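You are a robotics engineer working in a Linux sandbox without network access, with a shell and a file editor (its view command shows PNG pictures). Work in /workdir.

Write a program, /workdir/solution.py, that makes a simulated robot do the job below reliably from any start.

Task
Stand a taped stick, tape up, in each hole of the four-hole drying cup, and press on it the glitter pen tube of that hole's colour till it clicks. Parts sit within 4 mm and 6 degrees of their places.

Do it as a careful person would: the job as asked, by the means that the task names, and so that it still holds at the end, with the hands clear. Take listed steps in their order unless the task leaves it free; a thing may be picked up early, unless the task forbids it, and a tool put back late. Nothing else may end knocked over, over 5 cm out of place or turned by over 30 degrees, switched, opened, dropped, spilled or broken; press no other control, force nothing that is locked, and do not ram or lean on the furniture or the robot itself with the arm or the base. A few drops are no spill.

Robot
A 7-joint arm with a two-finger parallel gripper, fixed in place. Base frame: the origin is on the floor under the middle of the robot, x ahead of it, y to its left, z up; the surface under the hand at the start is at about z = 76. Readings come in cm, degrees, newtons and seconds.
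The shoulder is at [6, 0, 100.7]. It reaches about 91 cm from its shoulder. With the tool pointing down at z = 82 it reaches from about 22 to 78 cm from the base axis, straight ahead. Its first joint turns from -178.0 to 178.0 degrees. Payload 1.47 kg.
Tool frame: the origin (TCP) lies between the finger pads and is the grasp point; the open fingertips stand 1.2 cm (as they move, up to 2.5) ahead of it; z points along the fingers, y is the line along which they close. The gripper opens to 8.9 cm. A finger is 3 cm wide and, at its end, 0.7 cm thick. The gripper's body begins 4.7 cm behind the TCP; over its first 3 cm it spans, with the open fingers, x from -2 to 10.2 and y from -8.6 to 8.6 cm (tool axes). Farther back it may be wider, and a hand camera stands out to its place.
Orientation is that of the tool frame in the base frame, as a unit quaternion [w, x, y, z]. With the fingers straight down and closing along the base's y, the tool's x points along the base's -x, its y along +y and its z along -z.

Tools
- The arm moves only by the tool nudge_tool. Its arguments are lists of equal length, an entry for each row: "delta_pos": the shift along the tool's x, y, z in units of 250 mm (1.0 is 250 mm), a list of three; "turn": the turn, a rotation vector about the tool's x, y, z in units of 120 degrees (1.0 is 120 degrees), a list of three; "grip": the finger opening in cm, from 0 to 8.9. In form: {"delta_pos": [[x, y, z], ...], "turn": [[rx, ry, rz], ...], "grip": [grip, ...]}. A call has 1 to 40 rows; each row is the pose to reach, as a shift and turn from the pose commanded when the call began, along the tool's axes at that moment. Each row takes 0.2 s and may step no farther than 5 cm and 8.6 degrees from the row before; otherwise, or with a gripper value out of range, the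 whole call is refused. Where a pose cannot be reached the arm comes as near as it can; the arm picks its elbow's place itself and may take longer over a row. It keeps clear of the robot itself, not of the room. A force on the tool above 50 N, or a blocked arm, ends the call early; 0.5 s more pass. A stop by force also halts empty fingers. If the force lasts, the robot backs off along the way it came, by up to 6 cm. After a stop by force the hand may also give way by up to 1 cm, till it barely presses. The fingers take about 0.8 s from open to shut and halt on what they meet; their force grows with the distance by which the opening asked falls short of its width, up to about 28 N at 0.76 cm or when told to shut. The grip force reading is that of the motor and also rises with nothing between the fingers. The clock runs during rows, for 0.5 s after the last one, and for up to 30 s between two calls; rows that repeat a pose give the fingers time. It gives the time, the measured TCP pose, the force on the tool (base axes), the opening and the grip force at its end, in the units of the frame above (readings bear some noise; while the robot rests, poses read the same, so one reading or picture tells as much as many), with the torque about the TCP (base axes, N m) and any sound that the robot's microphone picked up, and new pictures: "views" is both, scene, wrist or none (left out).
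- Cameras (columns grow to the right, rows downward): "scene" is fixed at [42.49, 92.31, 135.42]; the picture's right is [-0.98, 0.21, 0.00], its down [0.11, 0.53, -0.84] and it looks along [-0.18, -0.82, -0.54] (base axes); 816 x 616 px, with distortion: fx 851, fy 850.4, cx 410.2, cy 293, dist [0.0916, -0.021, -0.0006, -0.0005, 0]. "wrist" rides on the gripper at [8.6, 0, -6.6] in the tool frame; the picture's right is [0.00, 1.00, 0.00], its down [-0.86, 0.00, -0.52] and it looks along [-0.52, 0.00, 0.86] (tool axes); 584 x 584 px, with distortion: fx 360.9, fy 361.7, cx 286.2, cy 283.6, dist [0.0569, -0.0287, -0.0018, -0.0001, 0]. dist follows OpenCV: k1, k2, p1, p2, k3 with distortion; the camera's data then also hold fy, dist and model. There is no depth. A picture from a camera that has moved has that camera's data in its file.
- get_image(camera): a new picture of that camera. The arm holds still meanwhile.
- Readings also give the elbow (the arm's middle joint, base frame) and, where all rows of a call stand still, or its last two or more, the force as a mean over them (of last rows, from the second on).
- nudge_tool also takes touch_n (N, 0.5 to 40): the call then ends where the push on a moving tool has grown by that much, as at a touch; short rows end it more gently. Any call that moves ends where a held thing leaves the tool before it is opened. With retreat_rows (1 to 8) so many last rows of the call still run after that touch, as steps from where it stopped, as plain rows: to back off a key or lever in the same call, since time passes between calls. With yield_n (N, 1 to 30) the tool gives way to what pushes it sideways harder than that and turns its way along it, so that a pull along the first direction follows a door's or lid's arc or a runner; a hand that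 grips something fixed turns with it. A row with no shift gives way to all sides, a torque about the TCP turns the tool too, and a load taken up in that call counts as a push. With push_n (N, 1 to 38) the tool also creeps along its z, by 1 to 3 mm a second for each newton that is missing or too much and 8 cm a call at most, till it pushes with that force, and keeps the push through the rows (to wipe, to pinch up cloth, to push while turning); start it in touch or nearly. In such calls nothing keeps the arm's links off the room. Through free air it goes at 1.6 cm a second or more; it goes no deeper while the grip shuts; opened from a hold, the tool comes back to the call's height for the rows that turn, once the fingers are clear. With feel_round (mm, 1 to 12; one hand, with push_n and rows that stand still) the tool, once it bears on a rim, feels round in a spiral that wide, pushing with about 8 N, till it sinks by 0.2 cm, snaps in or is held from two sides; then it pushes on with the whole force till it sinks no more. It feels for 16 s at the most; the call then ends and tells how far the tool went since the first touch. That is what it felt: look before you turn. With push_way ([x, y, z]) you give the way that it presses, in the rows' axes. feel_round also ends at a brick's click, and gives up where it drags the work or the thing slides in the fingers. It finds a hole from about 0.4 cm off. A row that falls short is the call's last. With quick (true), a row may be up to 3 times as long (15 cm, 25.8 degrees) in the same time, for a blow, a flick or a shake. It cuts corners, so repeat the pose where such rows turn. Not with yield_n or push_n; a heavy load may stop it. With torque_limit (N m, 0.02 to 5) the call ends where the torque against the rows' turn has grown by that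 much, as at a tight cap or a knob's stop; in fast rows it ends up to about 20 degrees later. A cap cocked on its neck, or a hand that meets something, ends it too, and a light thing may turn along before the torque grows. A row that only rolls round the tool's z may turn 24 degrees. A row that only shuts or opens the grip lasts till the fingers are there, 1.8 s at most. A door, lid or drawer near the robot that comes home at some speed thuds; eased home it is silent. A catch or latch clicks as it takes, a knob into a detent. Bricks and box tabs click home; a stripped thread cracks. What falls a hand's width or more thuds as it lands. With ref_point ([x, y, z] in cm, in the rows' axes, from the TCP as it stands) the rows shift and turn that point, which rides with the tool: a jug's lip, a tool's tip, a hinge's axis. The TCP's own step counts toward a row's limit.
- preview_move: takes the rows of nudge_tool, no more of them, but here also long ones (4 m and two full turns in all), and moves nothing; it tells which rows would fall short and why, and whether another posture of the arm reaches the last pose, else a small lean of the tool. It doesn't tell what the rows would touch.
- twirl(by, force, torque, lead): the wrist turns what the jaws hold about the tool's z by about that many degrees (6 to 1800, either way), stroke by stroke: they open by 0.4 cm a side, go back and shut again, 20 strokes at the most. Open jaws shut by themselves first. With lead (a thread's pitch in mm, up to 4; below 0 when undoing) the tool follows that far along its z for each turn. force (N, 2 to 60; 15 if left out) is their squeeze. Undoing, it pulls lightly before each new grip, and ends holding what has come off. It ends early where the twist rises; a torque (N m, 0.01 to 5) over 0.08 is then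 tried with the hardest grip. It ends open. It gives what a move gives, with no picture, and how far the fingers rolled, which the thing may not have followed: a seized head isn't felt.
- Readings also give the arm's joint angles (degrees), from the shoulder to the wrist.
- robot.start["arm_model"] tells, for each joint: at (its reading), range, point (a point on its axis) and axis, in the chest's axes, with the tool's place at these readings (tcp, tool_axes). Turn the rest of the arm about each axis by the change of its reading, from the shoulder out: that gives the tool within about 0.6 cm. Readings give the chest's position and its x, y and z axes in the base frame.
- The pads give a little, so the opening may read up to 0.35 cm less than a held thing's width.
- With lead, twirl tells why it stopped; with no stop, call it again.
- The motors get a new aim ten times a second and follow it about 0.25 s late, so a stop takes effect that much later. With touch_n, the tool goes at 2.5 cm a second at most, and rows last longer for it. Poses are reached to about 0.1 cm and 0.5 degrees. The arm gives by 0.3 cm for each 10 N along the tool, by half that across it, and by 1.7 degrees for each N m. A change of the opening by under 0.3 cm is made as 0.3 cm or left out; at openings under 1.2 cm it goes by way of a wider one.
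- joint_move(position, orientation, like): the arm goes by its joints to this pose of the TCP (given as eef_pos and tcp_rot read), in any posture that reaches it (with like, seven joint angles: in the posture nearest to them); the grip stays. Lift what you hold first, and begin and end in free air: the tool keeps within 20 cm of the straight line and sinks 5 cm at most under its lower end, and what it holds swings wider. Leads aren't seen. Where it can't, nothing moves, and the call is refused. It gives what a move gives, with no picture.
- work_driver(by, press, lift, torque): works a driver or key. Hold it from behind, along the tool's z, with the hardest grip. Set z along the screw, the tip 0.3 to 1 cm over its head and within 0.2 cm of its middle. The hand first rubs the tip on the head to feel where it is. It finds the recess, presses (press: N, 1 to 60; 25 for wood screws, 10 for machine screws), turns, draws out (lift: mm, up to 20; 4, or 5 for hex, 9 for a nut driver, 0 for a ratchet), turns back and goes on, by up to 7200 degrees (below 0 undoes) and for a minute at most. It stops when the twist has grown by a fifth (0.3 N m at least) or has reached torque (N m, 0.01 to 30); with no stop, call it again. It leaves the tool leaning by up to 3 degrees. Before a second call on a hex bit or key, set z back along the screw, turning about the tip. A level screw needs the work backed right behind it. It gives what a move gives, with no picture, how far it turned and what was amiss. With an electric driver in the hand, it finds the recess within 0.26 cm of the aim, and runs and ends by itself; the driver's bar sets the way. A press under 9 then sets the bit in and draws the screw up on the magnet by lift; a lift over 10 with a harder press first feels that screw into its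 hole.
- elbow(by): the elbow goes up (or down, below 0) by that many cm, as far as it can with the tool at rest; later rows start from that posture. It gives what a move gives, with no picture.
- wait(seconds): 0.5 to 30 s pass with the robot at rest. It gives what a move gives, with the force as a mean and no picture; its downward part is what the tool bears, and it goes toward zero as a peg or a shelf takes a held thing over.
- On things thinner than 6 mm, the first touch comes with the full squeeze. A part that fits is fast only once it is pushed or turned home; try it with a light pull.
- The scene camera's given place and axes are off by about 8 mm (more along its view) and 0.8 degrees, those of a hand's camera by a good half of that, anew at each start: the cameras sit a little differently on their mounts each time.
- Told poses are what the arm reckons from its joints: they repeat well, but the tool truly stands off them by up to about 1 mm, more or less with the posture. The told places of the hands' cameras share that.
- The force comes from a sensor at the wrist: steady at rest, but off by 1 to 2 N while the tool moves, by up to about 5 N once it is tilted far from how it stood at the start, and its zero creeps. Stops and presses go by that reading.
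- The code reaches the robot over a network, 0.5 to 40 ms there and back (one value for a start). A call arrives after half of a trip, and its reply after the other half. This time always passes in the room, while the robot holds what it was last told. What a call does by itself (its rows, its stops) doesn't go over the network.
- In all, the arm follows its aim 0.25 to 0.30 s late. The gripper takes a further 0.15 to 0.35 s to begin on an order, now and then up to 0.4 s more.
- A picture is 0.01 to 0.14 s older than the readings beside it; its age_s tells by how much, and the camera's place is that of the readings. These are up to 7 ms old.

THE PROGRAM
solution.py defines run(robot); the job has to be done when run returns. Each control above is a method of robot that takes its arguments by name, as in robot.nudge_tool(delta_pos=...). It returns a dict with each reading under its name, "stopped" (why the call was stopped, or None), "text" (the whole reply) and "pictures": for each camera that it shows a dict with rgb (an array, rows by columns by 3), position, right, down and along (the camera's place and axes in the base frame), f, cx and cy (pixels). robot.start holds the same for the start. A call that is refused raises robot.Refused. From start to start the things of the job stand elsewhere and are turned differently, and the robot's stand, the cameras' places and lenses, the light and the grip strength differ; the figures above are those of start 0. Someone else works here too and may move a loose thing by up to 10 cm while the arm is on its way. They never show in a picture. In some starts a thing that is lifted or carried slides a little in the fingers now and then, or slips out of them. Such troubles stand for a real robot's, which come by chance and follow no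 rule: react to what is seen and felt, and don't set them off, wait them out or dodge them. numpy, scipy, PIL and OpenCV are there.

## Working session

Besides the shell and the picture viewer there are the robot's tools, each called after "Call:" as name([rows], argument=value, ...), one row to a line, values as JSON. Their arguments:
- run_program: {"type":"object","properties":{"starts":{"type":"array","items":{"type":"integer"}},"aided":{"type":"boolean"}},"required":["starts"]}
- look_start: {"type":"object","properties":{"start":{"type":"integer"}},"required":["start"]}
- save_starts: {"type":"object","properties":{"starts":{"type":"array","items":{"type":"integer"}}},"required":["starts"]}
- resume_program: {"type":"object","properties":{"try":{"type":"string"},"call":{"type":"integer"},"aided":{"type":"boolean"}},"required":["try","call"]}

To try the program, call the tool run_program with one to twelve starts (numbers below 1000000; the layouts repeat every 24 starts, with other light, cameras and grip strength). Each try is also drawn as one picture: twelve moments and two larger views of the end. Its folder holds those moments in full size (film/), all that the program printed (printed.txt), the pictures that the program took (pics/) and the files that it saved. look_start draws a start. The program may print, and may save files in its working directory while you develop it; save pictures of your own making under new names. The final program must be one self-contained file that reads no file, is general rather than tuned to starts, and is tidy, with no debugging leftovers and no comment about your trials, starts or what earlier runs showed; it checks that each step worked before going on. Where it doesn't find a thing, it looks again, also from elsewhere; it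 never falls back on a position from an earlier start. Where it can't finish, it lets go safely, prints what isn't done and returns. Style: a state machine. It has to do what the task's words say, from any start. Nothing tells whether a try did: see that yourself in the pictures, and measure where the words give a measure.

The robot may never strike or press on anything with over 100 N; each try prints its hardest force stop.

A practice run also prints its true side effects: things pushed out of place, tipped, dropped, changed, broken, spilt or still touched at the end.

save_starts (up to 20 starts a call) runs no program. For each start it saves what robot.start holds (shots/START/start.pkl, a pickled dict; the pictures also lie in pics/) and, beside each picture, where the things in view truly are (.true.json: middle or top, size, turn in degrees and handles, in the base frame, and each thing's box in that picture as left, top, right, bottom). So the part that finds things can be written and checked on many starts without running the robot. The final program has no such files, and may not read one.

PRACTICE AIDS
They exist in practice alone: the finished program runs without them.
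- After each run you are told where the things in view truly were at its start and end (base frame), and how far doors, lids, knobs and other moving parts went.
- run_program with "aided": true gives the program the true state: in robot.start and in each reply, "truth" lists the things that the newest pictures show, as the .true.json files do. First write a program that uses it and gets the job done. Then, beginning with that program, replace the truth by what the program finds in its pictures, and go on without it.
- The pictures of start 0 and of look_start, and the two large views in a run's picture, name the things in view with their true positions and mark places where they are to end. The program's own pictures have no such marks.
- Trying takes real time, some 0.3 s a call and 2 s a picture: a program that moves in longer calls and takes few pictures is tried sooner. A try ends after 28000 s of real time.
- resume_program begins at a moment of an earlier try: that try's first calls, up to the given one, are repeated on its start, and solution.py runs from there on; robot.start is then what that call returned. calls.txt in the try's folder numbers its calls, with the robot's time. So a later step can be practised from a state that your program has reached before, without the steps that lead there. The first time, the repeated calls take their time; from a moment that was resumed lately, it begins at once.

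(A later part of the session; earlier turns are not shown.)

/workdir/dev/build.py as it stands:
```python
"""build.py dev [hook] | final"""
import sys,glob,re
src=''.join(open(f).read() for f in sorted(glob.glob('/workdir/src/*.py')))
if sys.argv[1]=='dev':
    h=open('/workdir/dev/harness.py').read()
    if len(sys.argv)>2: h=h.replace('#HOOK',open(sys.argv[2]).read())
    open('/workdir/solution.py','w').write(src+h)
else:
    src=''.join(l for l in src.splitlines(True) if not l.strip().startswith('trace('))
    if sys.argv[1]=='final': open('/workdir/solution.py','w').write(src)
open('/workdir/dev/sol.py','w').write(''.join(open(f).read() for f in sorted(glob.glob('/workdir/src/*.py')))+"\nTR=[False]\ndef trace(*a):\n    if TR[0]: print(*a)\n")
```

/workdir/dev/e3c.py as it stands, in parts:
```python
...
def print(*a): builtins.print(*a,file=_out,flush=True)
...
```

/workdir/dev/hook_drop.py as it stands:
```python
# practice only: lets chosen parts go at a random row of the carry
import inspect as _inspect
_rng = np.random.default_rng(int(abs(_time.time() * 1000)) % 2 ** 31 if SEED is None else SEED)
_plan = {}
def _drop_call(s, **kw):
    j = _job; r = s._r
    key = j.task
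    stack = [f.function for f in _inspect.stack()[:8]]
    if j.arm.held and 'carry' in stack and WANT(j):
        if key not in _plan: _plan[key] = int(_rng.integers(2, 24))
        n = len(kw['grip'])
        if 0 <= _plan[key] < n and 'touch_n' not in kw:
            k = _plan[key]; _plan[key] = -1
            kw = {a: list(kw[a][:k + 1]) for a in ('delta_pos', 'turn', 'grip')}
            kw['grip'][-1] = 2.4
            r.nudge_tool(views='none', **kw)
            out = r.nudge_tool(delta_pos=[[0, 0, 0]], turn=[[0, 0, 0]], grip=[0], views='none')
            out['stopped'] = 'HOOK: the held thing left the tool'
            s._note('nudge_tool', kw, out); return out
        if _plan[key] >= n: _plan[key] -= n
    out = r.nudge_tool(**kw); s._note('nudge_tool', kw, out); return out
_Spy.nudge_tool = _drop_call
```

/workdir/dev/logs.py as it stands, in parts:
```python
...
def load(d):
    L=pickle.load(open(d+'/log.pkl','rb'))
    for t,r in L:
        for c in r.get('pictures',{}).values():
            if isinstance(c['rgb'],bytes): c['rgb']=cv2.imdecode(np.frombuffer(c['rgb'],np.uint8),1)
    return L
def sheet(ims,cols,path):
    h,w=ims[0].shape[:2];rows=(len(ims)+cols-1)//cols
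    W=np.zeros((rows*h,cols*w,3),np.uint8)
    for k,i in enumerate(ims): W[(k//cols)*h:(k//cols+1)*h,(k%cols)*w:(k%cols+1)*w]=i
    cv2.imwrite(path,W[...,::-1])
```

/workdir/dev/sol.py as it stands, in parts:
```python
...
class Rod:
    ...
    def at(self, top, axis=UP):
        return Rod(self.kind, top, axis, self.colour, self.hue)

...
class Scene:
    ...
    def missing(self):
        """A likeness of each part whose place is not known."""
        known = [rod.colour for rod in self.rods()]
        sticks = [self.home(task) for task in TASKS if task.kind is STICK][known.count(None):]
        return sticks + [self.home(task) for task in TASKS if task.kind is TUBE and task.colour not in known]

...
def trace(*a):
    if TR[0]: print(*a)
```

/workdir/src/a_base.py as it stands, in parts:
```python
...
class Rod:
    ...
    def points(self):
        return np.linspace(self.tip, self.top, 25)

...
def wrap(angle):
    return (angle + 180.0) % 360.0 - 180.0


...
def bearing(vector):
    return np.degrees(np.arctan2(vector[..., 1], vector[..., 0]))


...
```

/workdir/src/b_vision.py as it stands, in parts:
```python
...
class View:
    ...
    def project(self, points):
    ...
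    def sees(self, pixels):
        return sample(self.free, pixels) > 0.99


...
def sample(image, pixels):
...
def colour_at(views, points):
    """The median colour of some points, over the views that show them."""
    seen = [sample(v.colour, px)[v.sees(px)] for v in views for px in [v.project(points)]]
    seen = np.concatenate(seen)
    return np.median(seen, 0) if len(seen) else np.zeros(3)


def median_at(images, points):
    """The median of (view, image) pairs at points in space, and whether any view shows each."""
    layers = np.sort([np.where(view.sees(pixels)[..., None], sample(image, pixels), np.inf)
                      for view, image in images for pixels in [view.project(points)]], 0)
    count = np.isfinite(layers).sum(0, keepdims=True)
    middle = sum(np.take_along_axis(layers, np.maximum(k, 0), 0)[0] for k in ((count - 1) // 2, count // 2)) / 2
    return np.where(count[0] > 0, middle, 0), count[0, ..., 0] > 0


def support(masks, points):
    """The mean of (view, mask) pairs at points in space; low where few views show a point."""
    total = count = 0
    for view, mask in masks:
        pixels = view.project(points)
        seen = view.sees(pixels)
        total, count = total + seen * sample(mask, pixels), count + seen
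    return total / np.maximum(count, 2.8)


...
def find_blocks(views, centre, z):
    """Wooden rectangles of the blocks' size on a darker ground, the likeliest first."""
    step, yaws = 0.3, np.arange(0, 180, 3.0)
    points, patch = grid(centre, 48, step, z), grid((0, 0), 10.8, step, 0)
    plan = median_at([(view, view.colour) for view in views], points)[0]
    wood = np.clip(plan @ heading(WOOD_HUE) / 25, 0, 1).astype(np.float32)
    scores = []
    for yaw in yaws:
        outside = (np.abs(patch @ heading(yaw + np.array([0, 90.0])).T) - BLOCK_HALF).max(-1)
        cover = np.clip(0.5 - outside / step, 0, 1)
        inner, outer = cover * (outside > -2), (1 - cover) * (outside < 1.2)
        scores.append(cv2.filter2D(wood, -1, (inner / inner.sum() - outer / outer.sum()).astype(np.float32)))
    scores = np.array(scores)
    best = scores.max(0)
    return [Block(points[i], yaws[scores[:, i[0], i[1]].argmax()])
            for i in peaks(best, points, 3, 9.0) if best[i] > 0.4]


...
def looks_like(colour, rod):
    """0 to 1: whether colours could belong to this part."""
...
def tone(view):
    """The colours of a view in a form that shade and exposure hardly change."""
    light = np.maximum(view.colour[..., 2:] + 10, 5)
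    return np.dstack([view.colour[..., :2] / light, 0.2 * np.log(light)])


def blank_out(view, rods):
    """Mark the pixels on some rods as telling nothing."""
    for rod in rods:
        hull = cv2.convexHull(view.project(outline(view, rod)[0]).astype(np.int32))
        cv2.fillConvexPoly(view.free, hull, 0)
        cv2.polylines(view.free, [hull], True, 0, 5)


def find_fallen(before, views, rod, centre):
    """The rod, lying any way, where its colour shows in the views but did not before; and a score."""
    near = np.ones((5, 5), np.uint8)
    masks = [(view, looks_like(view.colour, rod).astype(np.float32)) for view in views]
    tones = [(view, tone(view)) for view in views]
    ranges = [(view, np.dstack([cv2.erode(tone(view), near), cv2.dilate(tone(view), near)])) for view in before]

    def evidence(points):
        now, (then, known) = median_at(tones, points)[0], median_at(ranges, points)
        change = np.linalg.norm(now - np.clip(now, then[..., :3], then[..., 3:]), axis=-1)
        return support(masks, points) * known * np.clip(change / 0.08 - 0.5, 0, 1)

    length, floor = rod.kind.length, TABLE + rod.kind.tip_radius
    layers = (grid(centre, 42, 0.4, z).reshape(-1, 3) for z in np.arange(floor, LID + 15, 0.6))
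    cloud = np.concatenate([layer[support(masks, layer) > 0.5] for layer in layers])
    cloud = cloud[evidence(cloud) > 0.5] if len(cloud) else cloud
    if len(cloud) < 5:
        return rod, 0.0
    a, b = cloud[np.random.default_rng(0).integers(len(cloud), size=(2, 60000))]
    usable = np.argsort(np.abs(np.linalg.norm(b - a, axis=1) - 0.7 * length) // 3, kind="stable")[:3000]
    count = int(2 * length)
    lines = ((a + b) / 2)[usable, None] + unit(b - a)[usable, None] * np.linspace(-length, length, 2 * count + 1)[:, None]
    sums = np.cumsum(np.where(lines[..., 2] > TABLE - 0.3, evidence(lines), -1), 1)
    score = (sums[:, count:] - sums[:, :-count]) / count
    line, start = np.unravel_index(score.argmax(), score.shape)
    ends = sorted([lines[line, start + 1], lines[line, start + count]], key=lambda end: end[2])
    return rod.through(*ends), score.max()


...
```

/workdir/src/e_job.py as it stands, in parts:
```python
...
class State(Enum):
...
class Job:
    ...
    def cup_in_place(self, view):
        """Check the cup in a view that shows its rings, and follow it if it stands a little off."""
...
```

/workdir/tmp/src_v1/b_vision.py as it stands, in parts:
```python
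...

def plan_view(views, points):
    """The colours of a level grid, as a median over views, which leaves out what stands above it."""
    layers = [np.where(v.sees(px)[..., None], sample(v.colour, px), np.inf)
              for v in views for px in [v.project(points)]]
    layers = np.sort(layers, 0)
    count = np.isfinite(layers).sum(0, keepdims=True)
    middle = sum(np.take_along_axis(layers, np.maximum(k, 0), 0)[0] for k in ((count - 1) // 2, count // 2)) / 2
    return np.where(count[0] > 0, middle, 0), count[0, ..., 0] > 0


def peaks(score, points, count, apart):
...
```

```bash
            if self.scene.clearance([(pos + rise * UP, rot) for rise in range(0, 30, 3)], WIDE_OPEN) > 1.5:
                break
        return self.look_from(pos, rot)

    def cup_in_place(self, view):
        """Check the cup in a view that shows its rings, and follow it if it stands a little off."""
        rings = holes_of(self.scene.cup)[:, None] + RING_RADIUS * heading(np.arange(0, 360, 45.0))
        shown = view.sees(view.project(rings)).mean()
        fit = fit_cup(view, self.scene.cup)
        trace("cup", fit.cup - self.scene.cup, fit.share, shown)
        if fit.share > 0.6:
            self.scene.cup = fit.cup
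        return shown < 0.4 or fit.share > 0.3 * shown

    # ------------------------------------------------------------ finding things

    def find_cup(self):
        """Look where the cup was, or where the fixed camera suggests, then sweep round till it shows."""
        arm, scene = self.arm, self.scene
        height = OVERHEAD + (9 if arm.held else 1)
        arm.rise(height)
        if not arm.held:
            arm.move(grip=WIDE_OPEN)
        hints = [scene.cup] if scene.cup is not None else cup_candidates(View(self.robot.start, "scene", Optics()), SHOULDER, 85)
        spots = [level(hint, 0) - 10 * heading(azimuth_of(level(hint, 0))) for hint in hints[:1]]
        spots += [SHOULDER + 48 * heading(azimuth_of(arm.pos) + a) for a in (0, -30, -60, -90, 30, 60)]
        for spot in spots:
            view = self.look_from(level(spot, height), frame(azimuth_of(spot)))
            fit = detect_cup(view, view.pos, 45)
            trace("find cup", fit.cup, fit.share)
            if fit.share > 0.5:
                scene.cup, scene.hole_number = fit.cup, ring_order([view], fit.cup)
                return State.CALIBRATE if self.first_views is None else State.CARRY if arm.held else State.SURVEY
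        raise Trouble("the drying cup was not found")

    def calibrate(self):
        """Look at the cup from several sides to learn how the camera sits on the hand and sees colours."""
        scene, optics = self.scene, self.arm.optics
        centre, views, fits = level(scene.cup, 0), [], []
        for swing, back, height, lean in ((0, 10, 38, 25), (55, 4, 28, 25), (0, 10, 28, 40),
                                          (-55, 4, 28, 25), (0, 1, 33, 15)):
            azimuth = azimuth_of(centre) + swing
            view = self.look_from(level(centre - back * heading(azimuth), TABLE + height), frame(azimuth, lean))
            fit = detect_cup(view, centre, 20)
            trace("calib view", fit.cup, fit.share)
            if fit.share > 0.6:
                views.append(view)
                fits.append(fit)
        mount, cup, misfit = calibrate(views, fits) if len(views) >= 4 else (None, None, np.inf)
        trace("mount", mount, cup, misfit)
        if misfit > 0.1:
            raise Trouble("the pictures of the cup do not agree")
        optics.mount, optics.black = mount, np.percentile(views[0].rgb, 0.5, (0, 1))
        views[0].place(mount)
        lid = views[0].project(level(cup, LID) + heading(np.arange(0, 360, 15.0)))
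        optics.white = np.median(sample(views[0].rgb, lid), 0)
        for view in views:
            view.apply(optics)
        scene.cup, scene.hole_number = cup, ring_order(views, cup)
        return State.SURVEY

    def survey(self):
        """Check the cup, and find the blocks and the parts that stand in them."""
        scene = self.scene
        self.views = views = self.look_round((0, 11, -11)[self.fruitless])
        self.first_views = self.first_views or views
        if not self.cup_in_place(views[0]):
            return State.FIND_CUP
        sticks, tubes = find_sticks(views, scene.cup), []
        for block in find_blocks(views, scene.cup, STICK.block_top)[::-1]:
            if any(flat_distance(rod.top, block.centre) < 7.5 for rod in sticks):
                scene.blocks[STICK] = block
        hues = {colour: hue for colour, hue in scene.hues.items() if (TUBE, colour) not in scene.placed}
        for block in find_blocks(views, scene.cup, TUBE.block_top):
            if STICK not in scene.blocks or flat_distance(block.centre, scene.blocks[STICK].centre) > 6:
                found = find_tubes(views, block, hues)
                if len(found) > len(tubes):
                    tubes, scene.blocks[TUBE] = found, block
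        scene.hues.update({rod.colour: rod.hue for rod in tubes})
        scene.loose = sticks + tubes
        trace("loose", *[(rod.colour, rod.top, round(float(rod.hue))) for rod in scene.loose])
        return State.SEARCH

    def search(self):
        """Find the parts that are neither in stock nor done; failing that, survey again from elsewhere."""
        scene = self.scene
        for rod in scene.missing():
            self.find_in_cup(rod) or self.find_on_table(rod)
        if len(scene.missing()) > self.lost and self.fruitless < 2:
            self.fruitless += 1
            return State.SURVEY
        self.fruitless, self.lost = 0, len(scene.missing())
        return State.NEXT_PART

    def find_in_cup(self, rod):
        """A stick that has dropped into a hole is done; a tube that sits on a stick is still loose."""
        scene = self.scene
        for task in self.open_tasks(rod.kind):
            there = rod.at(scene.home(task).top)
            if not any(flat_distance(there.top, other.top) < 1 for other in scene.loose) and seen_standing(self.views, there, 0.4):
                if rod.kind is STICK:
                    scene.placed.add(task)
                else:
                    scene.loose.append(there)
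                return True
        return False

    def find_on_table(self, rod):
        scene = self.scene
        for view in self.views:
            blank_out(view, scene.rods())
        rod, score = find_fallen(self.first_views, self.views, rod, scene.cup)
        trace("fallen", rod.tip, rod.top, score)
        if score < 0.3:
            return False
        rod = fit_rod(self.views, rod, 1.0)[0]
        if rod.upright:
            rod = rod.at(level(rod.middle, scene.ground(rod.middle) + rod.kind.length))
            rod = fit_standing(self.views, rod, 0.6)[0]
        trace("fitted", rod.tip, rod.top)
        scene.loose.append(rod)
        return True

    # ------------------------------------------------------------ one part

    def open_tasks(self, kind):
        placed = self.scene.placed
        return [task for task in TASKS if task.kind is kind and task not in placed
                and (kind is STICK or (STICK, task.colour) in placed)]

    def next_part(self):
        """Sticks first, then tubes; the hole farthest from the stock first, so that none is in the way."""
        scene = self.scene
        for kind in (STICK, TUBE):
            stock = scene.blocks[kind].centre if kind in scene.blocks else SHOULDER
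            options = [(task, rod) for task in self.open_tasks(kind) for rod in scene.loose
                       if rod.colour == scene.home(task).colour and self.setbacks[task] <= MOST_SETBACKS]
            if options:
                self.task, self.rod = min(options, key=lambda option: (
                    self.setbacks[option[0]] // 2, -flat_distance(scene.hole(option[0].colour), stock),
                    not option[1].upright, flat_distance(option[1].top, scene.cup)))
                return State.PICK if self.rod.upright else State.PICK_FALLEN
        self.task = None
        return State.VERIFY

    def pick(self):
        """Look twice at a standing part, take it by its upper end and draw it out."""
        arm, rod = self.arm, self.rod
        arm.move(grip=2 * rod.kind.radius + 1.7)
        azimuth = self.scene.plan_top_grasp(rod, arm.grip)
        for (back, above), reach in zip(PICK_LOOKS, (0.7, 0.4)):
            view = self.look_from(rod.top - back * heading(azimuth) + above * UP, frame(azimuth))
            rod = seen_standing([view], rod, reach)
            if not rod:
                raise Trouble("the part is not where it was")
        arm.reach(rod.top + 3.5 * UP)
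        if not arm.move(arm.pos + rod.top - TOP_HOLD.down * UP - arm.measured, step=1.0, touch_n=5):
            raise Trouble("the fingers met something")
        self.close_on(rod)
        if rod.kind is TUBE and np.linalg.norm(rod.top - self.scene.home(self.task).top) < 0.8:
            return State.PRESS
        arm.reach(arm.pos + 4.5 * UP, step=1.0)
        return State.CARRY

    def pick_fallen(self):
        """Look at a lying or leaning part from all round, and pinch it with the fingertips."""
        arm, scene, rod = self.arm, self.scene, self.rod
        arm.move(grip=WIDE_OPEN)
        sides = [(rod.top, 0), (rod.middle, 90), (rod.tip, 180), (rod.middle, 270)]
        sides = sorted(((spot, bearing(rod.axis) + angle) for spot, angle in sides),
                       key=lambda side: wrap(side[1] - azimuth_of(side[0])))
        views = [self.look_across(*side) for side in sides]
        rod, score = fit_rod(views, top_first(views, fit_rod(views, rod, 1.0)[0]), 0.3)
        trace("examined", rod.tip, rod.top, score)
        if score < 0.3:
            raise Trouble("the fallen part does not show from near by")
        resting = TABLE + rod.kind.tip_radius
        if max(rod.tip[2], rod.top[2]) < resting + 0.35:
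            rod = rod.through(level(rod.tip, resting), level(rod.top, resting))
        scene.loose[scene.loose.index(self.rod)] = self.rod = rod
        arm.move(grip=2 * rod.kind.radius + 1.3)
        held, rot = scene.plan_side_grasp(rod, arm.grip, self.task)
        goal, forward = rod.top - rot @ held.top, rot[:, 2]
        self.travel(goal - SIDE_APPROACH * forward, rot)
        arm.reach(goal - 2.5 * forward, step=1.5)
        if not arm.move(arm.pos + goal + 0.5 * forward - arm.measured, step=0.25, touch_n=4):
            trace("touched", (goal - arm.measured) @ forward)
            if (goal - arm.measured) @ forward > 0.25:
                raise Trouble("the fingers met something")
            arm.move(arm.pos - 0.2 * forward)
        self.close_on(rod)
        arm.reach(arm.pos + 4.5 * UP, step=1.0)
        return State.CARRY

    def close_on(self, rod):
        arm = self.arm
        arm.move(grip=0)
        if abs(arm.reply["width"] - 2 * rod.kind.radius) > 0.35:
            raise Trouble("the fingers did not close on the part")
        self.scene.loose.remove(self.rod)
        self.taken_at = (arm.pos, arm.rot)
        arm.hold(rod)
        arm.held.top[1] = arm.held.axis[1] = 0      # the pads centre it

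    def carry(self):
        """Bring the part beside the cup, measure its tip and the cup, and hold it over its place."""
        arm, scene, (kind, colour) = self.arm, self.scene, self.task
        plan = scene.plan_delivery(arm.held, self.task)
        if not plan:
            return State.PUT_BACK
        azimuth, side, self.lowest = plan
        rot, height = upright_frame(azimuth, arm.held), carry_height(kind)
        view = self.look_from(level(scene.cup, height) + 9 * heading(side) - rot @ arm.held.tip, rot)
        if not self.cup_in_place(view):
            return State.FIND_CUP
        rod, score = fit_held_tip(view, arm.held_now(), 0.5)
        trace("tip", rod.tip - arm.held_now().tip, score)
        arm.hold(rod)
        rot = upright_frame(azimuth, arm.held)
        above = level(scene.hole(colour), height) - rot @ arm.held.tip
        arm.reach(above + 3 * heading(side), rot)
        arm.reach(above)
        return State.INSERT if self.cup_in_place(arm.look()) else State.FIND_CUP

    def insert(self):
        """Lower the part by touch. Where it lands on a rim, lift it and try a little to one side."""
        arm, kind = self.arm, self.task.kind
        hole, start = self.scene.hole(self.task.colour), kind.mouth + 1.2
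        for offset in PROBES:
            arm.move(arm.pos + level(hole + offset - arm.held_now().tip, 0))
            free = all(arm.move(arm.pos + (z - arm.held_now().tip[2]) * UP, step=step, touch_n=4)
                       for z, step in ((start, 0.5), (kind.mouth - 1.0, 0.25)) if z < arm.held_now().tip[2] - 0.2)
            trace("probe", offset, free, arm.held_now().tip, arm.reply["contact_force"])
            if free:
                break
            start = arm.held_now().tip[2] + 0.5
            arm.move(arm.pos + 0.5 * UP)
        else:
            raise Trouble("the part did not go in")
        seat = kind.mouth - kind.depth
        goal = self.lowest if self.lowest > seat else seat - 0.7
        touched = not arm.move(arm.pos + (goal - arm.held_now().tip[2]) * UP, step=0.5, touch_n=5)
        trace("inserted", touched, arm.held_now().tip[2] - seat, arm.reply["contact_force"])
        if not touched and self.lowest <= seat:
            raise Trouble("the part met nothing where it should have come to rest")
        return State.PRESS if kind is TUBE else State.RELEASE

    def press(self):
        """Push the tube down in small steps till it clicks."""
        arm, start = self.arm, self.arm.pos
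        for _ in range(8):
            if arm.heard("snap", "click") or arm.push > 24:
                break
            arm.move(arm.pos - 0.35 * UP, rest=2)
        clicked = arm.heard("snap", "click")
        trace("pressed", clicked, arm.push)
        self.unclicked[self.task] = 0 if clicked else self.unclicked[self.task] + 1
        arm.move(level(start, min(start[2], arm.measured[2] + 0.1)))
        return State.RELEASE

    def release(self):
        """Let go, lift the hand off along the part, and see that it stands in its place."""
        arm, scene = self.arm, self.scene
        top, home = arm.held_now().top, scene.home(self.task)
        arm.let_go()
        arm.reach(level(arm.pos, max(top[2], home.top[2]) + 3.5), step=2.0)
        scene.placed.add(self.task)
        azimuth = azimuth_of(home.top)
        view = self.look_from(home.top - 3 * heading(azimuth) + 5 * UP, frame(azimuth))
        stands = seen_standing([view], home, 0.4)
        if not stands or 0 < self.unclicked[self.task] < MOST_PRESSES:
            scene.placed.remove(self.task)
            raise Trouble("no click was heard" if stands else "the part does not stand in its place")
        return State.NEXT_PART

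    # ------------------------------------------------------------ setbacks and the end

    def recover(self):
        """Free the hand, then try the delivery again or take stock anew."""
        arm = self.arm
        if arm.held:
            arm.rise(arm.pos[2] + max(carry_height(arm.held.kind) - arm.held_now().tip[2], 0))
            return State.CARRY if self.setbacks[self.task] <= MOST_SETBACKS else State.PUT_BACK
        if arm.grip < arm.reply["width"] - 0.2:
            arm.let_go()
        arm.rise(OVERHEAD)
        if self.task is None and self.setbacks[None] > MOST_SETBACKS:
            return State.DONE
        return State.FIND_CUP if self.first_views is None else State.SURVEY

    def put_back(self):
        """Set the held part down where it was taken."""
        arm, (pos, rot) = self.arm, self.taken_at
        self.travel(pos + 4.5 * UP, rot)
        arm.move(pos, step=0.5, touch_n=4)
        arm.let_go()
        raise Trouble("the part could not be brought to its place and was put back")

    def verify(self):
        """A last look at the whole; the hand stays up and clear."""
        scene = self.scene
        views = self.look_round(0)
        if not self.cup_in_place(views[0]):
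            return State.FIND_CUP
        for colour in RING_HUES:
            tops = [task for task in (Task(TUBE, colour), Task(STICK, colour)) if task in scene.placed][:1]
            if tops and not seen_standing(views, scene.home(tops[0]), 0.5):
                scene.placed.remove(tops[0])
                raise Trouble(f"the {tops[0].kind.name} of the {colour} hole is no longer in its place")
        return State.DONE


def run(robot):
    Job(robot).run()
E
python - <<'E'
p='/workdir/src/a_base.py'; s=open(p).read()
s=s.replace('from collections import namedtuple','from collections import Counter, namedtuple')
s=s.replace('''Block = namedtuple("Block", "centre yaw")
''','''PICK_LOOKS = [(7, 9), (1, 5)]    # the hand looks at a standing part from so far back and above its top
SIDE_APPROACH = 6.0              # and comes at a fallen part from so far off
PROBES = [radius * np.array([np.cos(a), np.sin(a), 0]) for radius, count in ((0, 1), (0.25, 6), (0.5, 12))
          for a in np.linspace(0, 2 * np.pi, count, endpoint=False)]
MOST_SETBACKS, MOST_PRESSES = 5, 3

Block = namedtuple("Block", "centre yaw")
''')
open(p,'w').write(s)
E
python dev/build.py none && cat > tmp/ff.py <<'E'
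import sys,time; sys.path.insert(0,'dev')
from sol import *; import logs,re
np.set_printoptions(precision=2,suppress=True,linewidth=200)
for s in (50,53,56,61):
    d='runs/010_start%d'%s; L=logs.load(d); out=open(d+'/out.txt').read().split('\n')
    m=[l for l in out if ' mount ' in l][0]; v=[float(x) for x in re.findall(r'-?\d+\.\d*',m)]
    o=Optics(); o.mount=np.array(v[:6]); cup=np.array(v[6:9])
    pic=lambda a,b:[r for n,r in L[a:b] if 'wrist' in r['pictures']]
    k0=int(m.split()[0]); v0=View(pic(1,k0)[1],'wrist',o)
    o.black=np.percentile(v0.rgb,0.5,(0,1)); o.white=np.median(sample(v0.rgb,v0.project(level(cup,LID)+heading(np.arange(0,360,15.)))),0)
    first=[View(r,'wrist',o) for r in pic(k0+1,k0+16)]
    hues={c:float(h) for c,h in re.findall(r"\('(\w+)', \(.*?\), (-?\d+)\)",[l for l in out if ' tubes ' in l][0])}
    for l in out:
        if 'STATE SEARCH' in l:
            k=int(l.split()[0]); kind=STICK if 'stick' in l else TUBE; c=re.findall(r"'(\w+)'",l)[1]
            rs=pic(k+1,k+16); views=[View(r,'wrist',o) for r in rs]
            T={}
            for r in rs:
                for t in r['truth']:
                    if kind.name in t['name'] and 'block' not in t['name']: T[tuple(t['centre'])]=t
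            up=[Rod(kind,np.array(c_)+kind.length/2*UP) for c_,t in T.items() if t['tilt']<3 and abs(c_[2]-83)>0.3]
            for v in views: blank_out(v,up)
            t0=time.time(); rod,sc=find_fallen(first,views,Rod(kind,[0,0,0],UP,c,hues[c] if kind is TUBE else TAPE_HUE),cup)
            r2,s2=fit_rod(views,rod,1.0) if sc>0.1 else (rod,0)
            t=min(T.values(),key=lambda t:np.linalg.norm(t['centre']-r2.middle))
            print(s,k,kind.name,c,'score %.2f'%sc,rod.middle-t['centre'],'fit %.2f'%s2,r2.middle-t['centre'],'tilt %.0f'%np.degrees(np.arccos(r2.axis[2])),t['tilt'],t['centre'],'%.1fs'%(time.time()-t0))
E
python tmp/ff.py
```

```text
50 118 stick teal score 1.00 [-0.12  0.14 -0.  ] fit 0.71 [ 0.02 -0.16  0.28] tilt 89 90 [39.1, 41.1, 80.0] 1.8s
50 170 tube orange score 0.71 [0.57 0.1  0.  ] fit 0.45 [ 0.2   0.   -0.07] tilt 88 90 [54.8, 35.8, 76.6] 1.4s
50 221 tube yellow score 0.85 [-0.04  0.03  1.65] fit 0.41 [0.02 0.03 1.75] tilt 0 0 [55.9, 27.8, 83.0] 1.7s
50 273 tube red score 0.95 [ 0.21 -0.39  0.67] fit 0.54 [ 0.32 -0.18 -0.08] tilt 85 97 [55.9, 22.1, 77.5] 1.4s
53 118 stick yellow score 1.00 [ 0.16 -0.31  0.13] fit 0.76 [-0.15 -0.07  0.21] tilt 90 90 [26.6, 41.3, 76.4] 2.2s
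53 170 tube red score 0.84 [ 0.06 -0.37  2.05] fit 0.33 [-0.09  0.08  3.17] tilt 1 0 [48.2, 32.5, 83.0] 1.3s
53 227 tube orange score 0.78 [ 2.41 -2.97 -2.88] fit 0.24 [-0.06 -2.84 -2.09] tilt 34 0 [59.4, 25.5, 84.8] 1.6s
56 118 stick red score 1.00 [-0.   -0.15  0.15] fit 0.86 [0.06 0.04 0.04] tilt 90 90 [44.1, 69.9, 76.4] 2.2s
56 172 tube orange score 0.66 [-3.61  1.25 -0.15] fit 0.29 [-3.18  0.93  0.13] tilt 7 0 [61.1, 37.8, 84.8] 1.3s
61 118 stick yellow score 0.65 [19.67 12.66 -0.24] fit 0.42 [18.71 11.91 -0.68] tilt 52 0 [57.2, 41.4, 86.4] 1.8s
61 158 tube red score 0.16 [ 0.41 -1.05 -7.93] fit 0.29 [ 1.14 -1.6  -8.27] tilt 32 0 [51.8, 39.1, 98.8] 1.2s
61 206 tube teal score 1.00 [0.13 0.01 0.  ] fit 0.61 [0.01 0.04 0.25] tilt 93 90 [55.5, 16.2, 76.6] 1.5s
61 258 tube orange score 0.70 [-7.08 -2.27 11.6 ] fit 0.23 [-7.14 -1.59 12.11] tilt 37 0 [66.0, 21.1, 84.8] 1.6s
```

```bash
cd /workdir && cat > tmp/ff2.py <<'E'
exec(open('tmp/ff.py').read().replace('for s in (50,53,56,61)','for s in (61,)').replace("            t=min(T","""            ims=[]
            for v,f in zip(views,first):
                im=v.rgb.astype(np.uint8).copy(); px=v.project(rod.points()).astype(int)
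                for p in px: cv2.circle(im,tuple(map(int,p)),2,(255,0,0),-1)
                ims.append(cv2.resize(im,(400,400)))
                print(v.sees(v.project(rod.middle)),sample(tone(v),v.project(rod.middle)),sample(tone(f),f.project(rod.middle)),sample(looks_like(v.colour,rod).astype(np.float32),v.project(rod.middle)))
            logs.sheet(ims,3,'tmp/ff2.png'); sys.exit()
            t=min(T"""))
E
python tmp/ff2.py
```

```text
False [ 0.05 -0.    0.62] [ 0.02 -0.02  0.64] 0.0
False [-0.66 -0.62  0.82] [-0.61 -0.53  0.87] 1.0
False [0.28 0.28 0.63] [0.19 0.12 0.47] 0.0
True [0.21 0.23 0.91] [0.21 0.23 0.9 ] 1.0
True [-0.84 -0.76  0.81] [-0.88 -0.77  0.79] 1.0
False [0.03 0.02 0.65] [ 0.   -0.    0.66] 0.0
```

View /workdir/tmp/ff2.png

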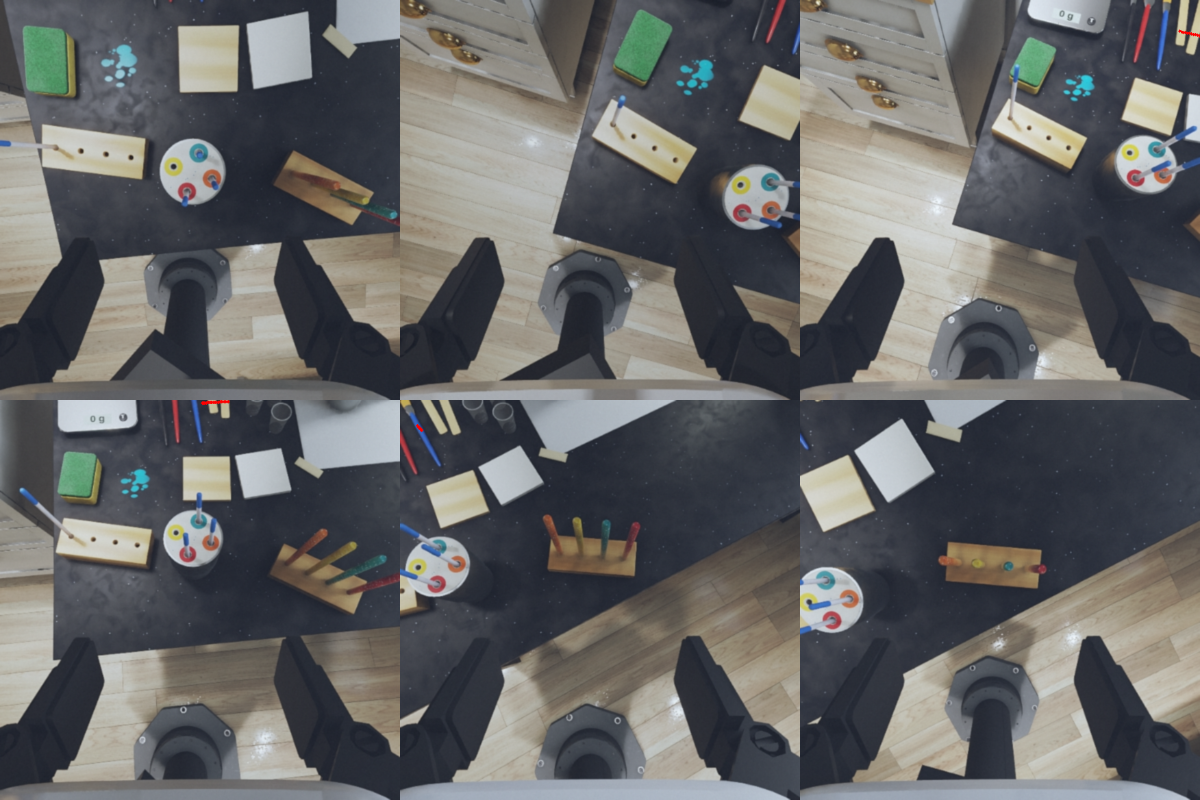

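```bash
cd /workdir && python - <<'E'
p='src/b_vision.py'; s=open(p).read()
a=s.index('    tones = [(view, tone(view))'); b=s.index('    length, floor = rod.kind.length')
s=s[:a]+'''    tones = [(tone(view), cv2.erode(tone(old), near), cv2.dilate(tone(old), near)) for view, old in zip(views, before)]

    def evidence(points):
        total = count = 0
        for (view, mask), old, (now, low, high) in zip(masks, before, tones):
            pixels, old_pixels = view.project(points), old.project(points)
            seen, colour = view.sees(pixels) & old.sees(old_pixels), sample(now, pixels)
            change = np.linalg.norm(colour - np.clip(colour, sample(low, old_pixels), sample(high, old_pixels)), axis=-1)
            total, count = total + seen * sample(mask, pixels) * np.clip(change / 0.06 - 0.6, 0, 1), count + seen
        return total / np.maximum(count, 2.8)

'''+s[b:]
a=s.index('def median_at('); b=s.index('def support(')
s=s[:a]+'''def plan_view(views, points):
    """The colours of a level grid, as a median over views, which leaves out what stands above it."""
    layers = np.sort([np.where(view.sees(pixels)[..., None], sample(view.colour, pixels), np.inf)
                      for view in views for pixels in [view.project(points)]], 0)
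    count = np.isfinite(layers).sum(0, keepdims=True)
    middle = sum(np.take_along_axis(layers, np.maximum(k, 0), 0)[0] for k in ((count - 1) // 2, count // 2)) / 2
    return np.where(count[0] > 0, middle, 0)


'''+s[b:]
s=s.replace('''    plan = median_at([(view, view.colour) for view in views], points)[0]
    wood = np.clip(plan @ heading''','''    wood = np.clip(plan_view(views, points) @ heading''')
s=s.replace("cloud = cloud[evidence(cloud) > 0.5]","cloud = cloud[evidence(cloud) > 0.4]")
open(p,'w').write(s)
E
python dev/build.py none; python tmp/ff.py; cat runs/009*/out.txt runs/010*/out.txt | grep " look \| placed \| verify " | awk '{d=$(NF-1)-$NF; if ($2!="verify") printf "%s:%d(%d) ", substr($2,1,1),$NF,d}' | tr ' ' '\n' | grep -v "\-140" | tr '\n' ' '; echo;  cat runs/009*/out.txt runs/010*/out.txt | grep " look \| placed " | awk '$NF==-140{printf "%d ", $(NF-1)}'; grep -h verify runs/009*/out.txt
```

```text
50 118 stick teal score 1.00 [-0.01 -0.05  0.5 ] fit 0.70 [-0.01 -0.08  0.28] tilt 90 90 [39.1, 41.1, 80.0] 1.4s
50 170 tube orange score 0.59 [0.35 0.17 0.  ] fit 0.45 [ 0.19  0.01 -0.06] tilt 88 90 [54.8, 35.8, 76.6] 1.1s
50 221 tube yellow score 0.88 [-0.04 -0.22  1.55] fit 0.41 [0.02 0.02 1.77] tilt 0 0 [55.9, 27.8, 83.0] 1.3s
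50 273 tube red score 0.95 [ 0.37 -0.45  0.58] fit 0.55 [ 0.21 -0.11 -0.06] tilt 96 97 [55.9, 22.1, 77.5] 1.0s
53 118 stick yellow score 1.00 [-0.26 -0.04 -0.1 ] fit 0.76 [-0.08 -0.13  0.2 ] tilt 90 90 [26.6, 41.3, 76.4] 1.4s
53 170 tube red score 0.83 [ 0.06 -0.37  2.05] fit 0.33 [-0.09  0.08  3.17] tilt 1 0 [48.2, 32.5, 83.0] 0.9s
53 227 tube orange score 0.68 [ 2.96 -3.12 -3.35] fit 0.33 [ 2.15 -2.39 -1.97] tilt 37 0 [59.4, 25.5, 84.8] 1.0s
56 118 stick red score 1.00 [ 0.19 -0.05 -0.1 ] fit 0.86 [-0.04  0.05  0.04] tilt 90 90 [44.1, 69.9, 76.4] 1.1s
56 172 tube orange score 0.67 [-3.91  1.65 -1.65] fit 0.27 [-3.93  0.96 -0.83] tilt 8 0 [61.1, 37.8, 84.8] 1.0s
61 118 stick yellow score 0.52 [-0.26 -0.18 10.68] fit 0.50 [-0.3  -0.25  8.51] tilt 10 3 [42.6, 60.6, 84.9] 1.2s
61 158 tube red score 0.00 [-66.9 -17.1 -91.8] fit 0.00 [-66.9 -17.1 -91.8] tilt 0 0 [66.9, 17.1, 84.8] 0.6s
61 206 tube teal score 1.00 [0.13 0.01 0.  ] fit 0.61 [0.01 0.04 0.25] tilt 93 90 [55.5, 16.2, 76.6] 0.9s
61 258 tube orange score 0.63 [-1.1   4.63 -2.25] fit 0.27 [-1.52  4.28 -2.99] tilt 9 0 [66.0, 21.1, 84.8] 1.1s
l:50(2) l:50(0) p:50(0) l:1(0) l:1(-1) p:1(0) l:165(8) l:165(10) p:165(6) l:25(0) l:25(-8) p:25(-6) l:49(3) l:49(-1) p:49(-4) l:1(0) l:1(-1) p:1(-1) l:162(6) l:162(9) p:162(4) l:24(0) l:24(-5) p:24(-9) l:16(0) l:16(-4) l:43(0) l:43(-1) l:0(1) l:0(-1) l:0(1) l:0(0) l:20(-1) l:20(-3) l:22(-1) l:22(-5) l:0(0) l:0(0) l:170(8) l:170(9) l:20(0) l:20(-3) 
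-146 -140 -142 -149 -140 -141 -152 -142 -142 -154 -143 -141 -144 -143 -142 -145 -142 -142 -147 -144 -142 -148 -143 -142 -140 -140 -139 -143 -142 -137 -145 -144 -138 -146 -145 -143 -139 -137 -144 -139 -138 -146 -139 -139 -147 -140 -141 -138 -140 -141 -138 -138 -143 -139 -140 -145 -138 -152 -145 -139 -154 -147 -141 -154 -151 -140 -154 -154 254 verify yellow [-0.03 -0.4   0.  ] 0.83 51.54
254 verify red [-0.05 -0.41  0.  ] 0.69 0.34
254 verify teal [-0.09 -0.35  0.  ] 0.77 173.43
254 verify orange [-0.19 -0.35  0.  ] 0.78 26.18
250 verify yellow [-0.14 -0.43  0.  ] 0.81 53.34
250 verify red [-0.12 -0.41  0.  ] 0.73 2.05
250 verify teal [-0.12 -0.35  0.  ] 0.74 167.65
250 verify orange [-0.22 -0.39  0.  ] 0.75 24.81
```

```bash
cd /workdir && python - <<'E'
p='src/e_job.py'; s=open(p).read()
s=s.replace('''        self.first_views = self.first_views or views
        if not self.cup_in_place(views[0]):
            return State.FIND_CUP
''','''        if not self.cup_in_place(views[0]):
            return State.FIND_CUP
''')
s=s.replace('''        trace("loose", *''','''        if self.first_views is None:
            self.first_views = views
            for view in views:
                blank_out(view, scene.loose)
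        trace("loose", *''')
s=s.replace('''        trace("fitted", rod.tip, rod.top)
        scene.loose.append(rod)
''','''        trace("fitted", rod.tip, rod.top)
        hue = bearing(colour_at(self.views, rod.points()))
        likeness = min((other for other in scene.missing() if other.kind is rod.kind), key=lambda other: abs(wrap(other.hue - hue)))
        scene.loose.append(likeness.at(rod.top, rod.axis))
''')
open(p,'w').write(s)
E
cat > dev/mk.sh <<'E'
#!/bin/bash
# mk.sh 'WANT expression'
cd /workdir
{ echo "SEED = None"; echo "def WANT(j): return $1"; cat dev/hook_drop.py; } > /tmp/h.py
python dev/build.py dev /tmp/h.py
E
chmod +x dev/mk.sh; dev/mk.sh 'j.task[0] is TUBE or len(j.scene.placed) in (0, 3)'
cat > dev/show.py <<'E'
"""show.py rundir... : brief story of runs, with truth beside the fits"""
import sys,re,pickle,numpy as np
np.set_printoptions(precision=2,suppress=True,linewidth=200)
full='-v' in sys.argv
for d in [a for a in sys.argv[1:] if a[0]!='-']:
    print('==',d); L=pickle.load(open(d+'/log.pkl','rb')); task=''; odd=False
    for l in open(d+'/out.txt'):
        w=l.split()
        if not w or not w[0].isdigit(): print(l.rstrip()[:160]); continue
        k=int(w[0]); l=l.rstrip()
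        if w[1]=='STATE':
            task=' '.join(w[3:])
            if w[2]=='PICK_FALLEN': odd=True; print(k,'PICK_FALLEN',task)
            if w[2]=='NEXT_PART': odd=False
            if w[2] in('PUT_BACK','VERIFY') or (w[2]=='FIND_CUP' and k): print(l)
            continue
        if w[1] in('fitted','examined'):
            v=[float(x) for x in re.findall(r'-?\d+\.\d*',l)]; mid=(np.array(v[:3])+v[3:6])/2
            T=[t for n,r in L[max(0,k-12):k+1] for t in r.get('truth',[]) if t['name'] in('taped stick','glitter pen tube')]
            t=min(T[::-1],key=lambda t:np.linalg.norm(t['centre']-mid)); ax=np.array(v[3:6])-v[:3]
            print(l,'| err',mid-t['centre'],'az %.0f tilt %.1f'%(np.degrees(np.arctan2(ax[1],ax[0])),np.degrees(np.arccos(ax[2]/np.linalg.norm(ax)))),'true yaw',t['yaw'],'tilt',t['tilt']); continue
        if w[1]=='TROUBLE': print(l,task); continue
        if full or w[1] in('ERROR','EVENT','END','fallen') or (odd and w[1] not in('delivery','cup','standing')) or (w[1]=='probe' and 'False' in l) or (w[1]=='pressed' and 'False' in l): print(l[:170])
    print(open(d+'/printed.txt').read().strip().split('\n')[-1])
E
```

```text
(no output)
```

Call:
run_program(starts=[50,53], aided=true)

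```text
start 50: the program ran to its end; ended at 372 s after 231 calls; force stops 0; side effects: none; picture: runs/012_start50/film.png
truly, at the start (base frame, cm): four-hole drying cup middle [49.1, 33.6, 81.6], turned 13.0 degrees; taped stick middle [36.2, 53.9, 84.8], turned -71.0 degrees; taped stick middle [37.6, 49.9, 84.8], turned -71.0 degrees; taped stick middle [39.0, 45.9, 84.8], turned -71.0 degrees; taped stick middle [40.4, 42.0, 84.8], turned -71.0 degrees; glitter pen tube middle [65.5, 19.2, 84.8], turned -68.0 degrees; glitter pen tube middle [62.3, 27.0, 84.8], turned -68.0 degrees; glitter pen tube middle [67.1, 15.3, 84.8], turned -68.0 degrees; glitter pen tube middle [63.9, 23.1, 84.8], turned -68.0 degrees; stick block middle [38.3, 47.9, 77.8], turned -71.0 degrees
truly, at the end (base frame, cm): four-hole drying cup middle [49.1, 33.6, 81.6], turned 13.0 degrees; taped stick middle [50.6, 36.1, 86.4], turned -107.0 degrees; taped stick middle [47.5, 31.1, 86.4], turned -92.0 degrees; taped stick middle [51.4, 32.1, 86.4], turned -90.0 degrees; taped stick middle [48.1, 38.1, 76.4], turned -80.0 degrees; glitter pen tube middle [65.5, 19.2, 84.8], turned -68.0 degrees; glitter pen tube middle [62.3, 27.0, 84.8], turned -68.0 degrees; glitter pen tube middle [67.1, 15.3, 84.8], turned -68.0 degrees; glitter pen tube middle [63.9, 23.1, 84.8], turned -68.0 degrees
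truly, parts that move: scale tare button slides from 0 (shut) to 2 (open) mm: -0 at the start, -0 to -0 on the way, -0 at the end
CARRY: the part slipped out of the fingers
CARRY: the part slipped out of the fingers
CARRY: the part slipped out of the fingers
PICK_FALLEN: the hand did not get to its place
RECOVER: the hand did not get to its place
RECOVER: the hand did not get to its place
RECOVER: the hand did not get to its place
RECOVER: the hand did not get to its place
RECOVER: the hand did not get to its place
RECOVER: the hand did not get to its place
Not done: stick of the teal hole, tube of the red hole, tube of the orange hole, tube of the yellow hole, tube of the teal hole

start 53: the program ran to its end; ended at 1341 s after 836 calls; force stops 0; side effects: none; picture: runs/012_start53/film.png
truly, at the start (base frame, cm): four-hole drying cup middle [40.1, 36.5, 81.6], turned -131.0 degrees; taped stick middle [23.0, 54.0, 84.8], turned -23.0 degrees; taped stick middle [26.9, 52.4, 84.8], turned -23.0 degrees; taped stick middle [30.7, 50.7, 84.8], turned -23.0 degrees; taped stick middle [34.6, 49.0, 84.8], turned -23.0 degrees; glitter pen tube middle [59.4, 25.5, 84.8], turned -55.0 degrees; glitter pen tube middle [54.5, 32.3, 84.8], turned -55.0 degrees; glitter pen tube middle [61.8, 22.0, 84.8], turned -55.0 degrees; glitter pen tube middle [57.0, 28.9, 84.8], turned -55.0 degrees; peg block middle [58.2, 27.2, 78.3], turned -55.0 degrees
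truly, at the end (base frame, cm): four-hole drying cup middle [40.1, 36.5, 81.6], turned -131.0 degrees; taped stick middle [37.1, 36.3, 86.4], turned -106.0 degrees; taped stick middle [42.9, 36.7, 86.4], turned -47.0 degrees; taped stick middle [40.3, 33.7, 86.4], turned -34.0 degrees; taped stick middle [39.8, 39.4, 86.4], turned -31.0 degrees; glitter pen tube middle [59.2, 25.6, 84.8], turned -31.0 degrees; glitter pen tube middle [45.0, 35.9, 77.3], turned -167.0 degrees; glitter pen tube middle [43.7, 27.1, 76.6], turned 88.0 degrees; glitter pen tube middle [45.3, 38.8, 76.6], turned 25.0 degrees; peg block middle [58.0, 27.3, 78.3], turned -55.0 degrees
truly, parts that move: scale tare button slides from 0 (shut) to 2 (open) mm: -0 at the start, -0 to -0 on the way, -0 at the end
CARRY: the part slipped out of the fingers
CARRY: the part slipped out of the fingers
CARRY: the part slipped out of the fingers
PICK_FALLEN: there is no room to take hold of the fallen part
CARRY: the part slipped out of the fingers
PICK: the part is not where it was
CARRY: the part slipped out of the fingers
PICK_FALLEN: there is no room to take hold of the fallen part
PUT_BACK: the part could not be brought to its place and was put back
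PUT_BACK: the part could not be brought to its place and was put back
PICK_FALLEN: there is no room to take hold of the fallen part
PICK_FALLEN: there is no room to take hold of the fallen part
PICK: the part is not where it was
PICK: the part is not where it was
PICK_FALLEN: there is no room to take hold of the fallen part
PICK_FALLEN: there is no room to take hold of the fallen part
PUT_BACK: the part could not be brought to its place and was put back
PUT_BACK: the part could not be brought to its place and was put back
PICK_FALLEN: there is no room to take hold of the fallen part
PICK_FALLEN: there is no room to take hold of the fallen part
PICK: the part is not where it was
PICK: the part is not where it was
PICK_FALLEN: there is no room to take hold of the fallen part
PICK_FALLEN: there is no room to take hold of the fallen part
PUT_BACK: the part could not be brought to its place and was put back
PUT_BACK: the part could not be brought to its place and was put back
Not done: tube of the red hole, tube of the orange hole, tube of the yellow hole, tube of the teal hole
```

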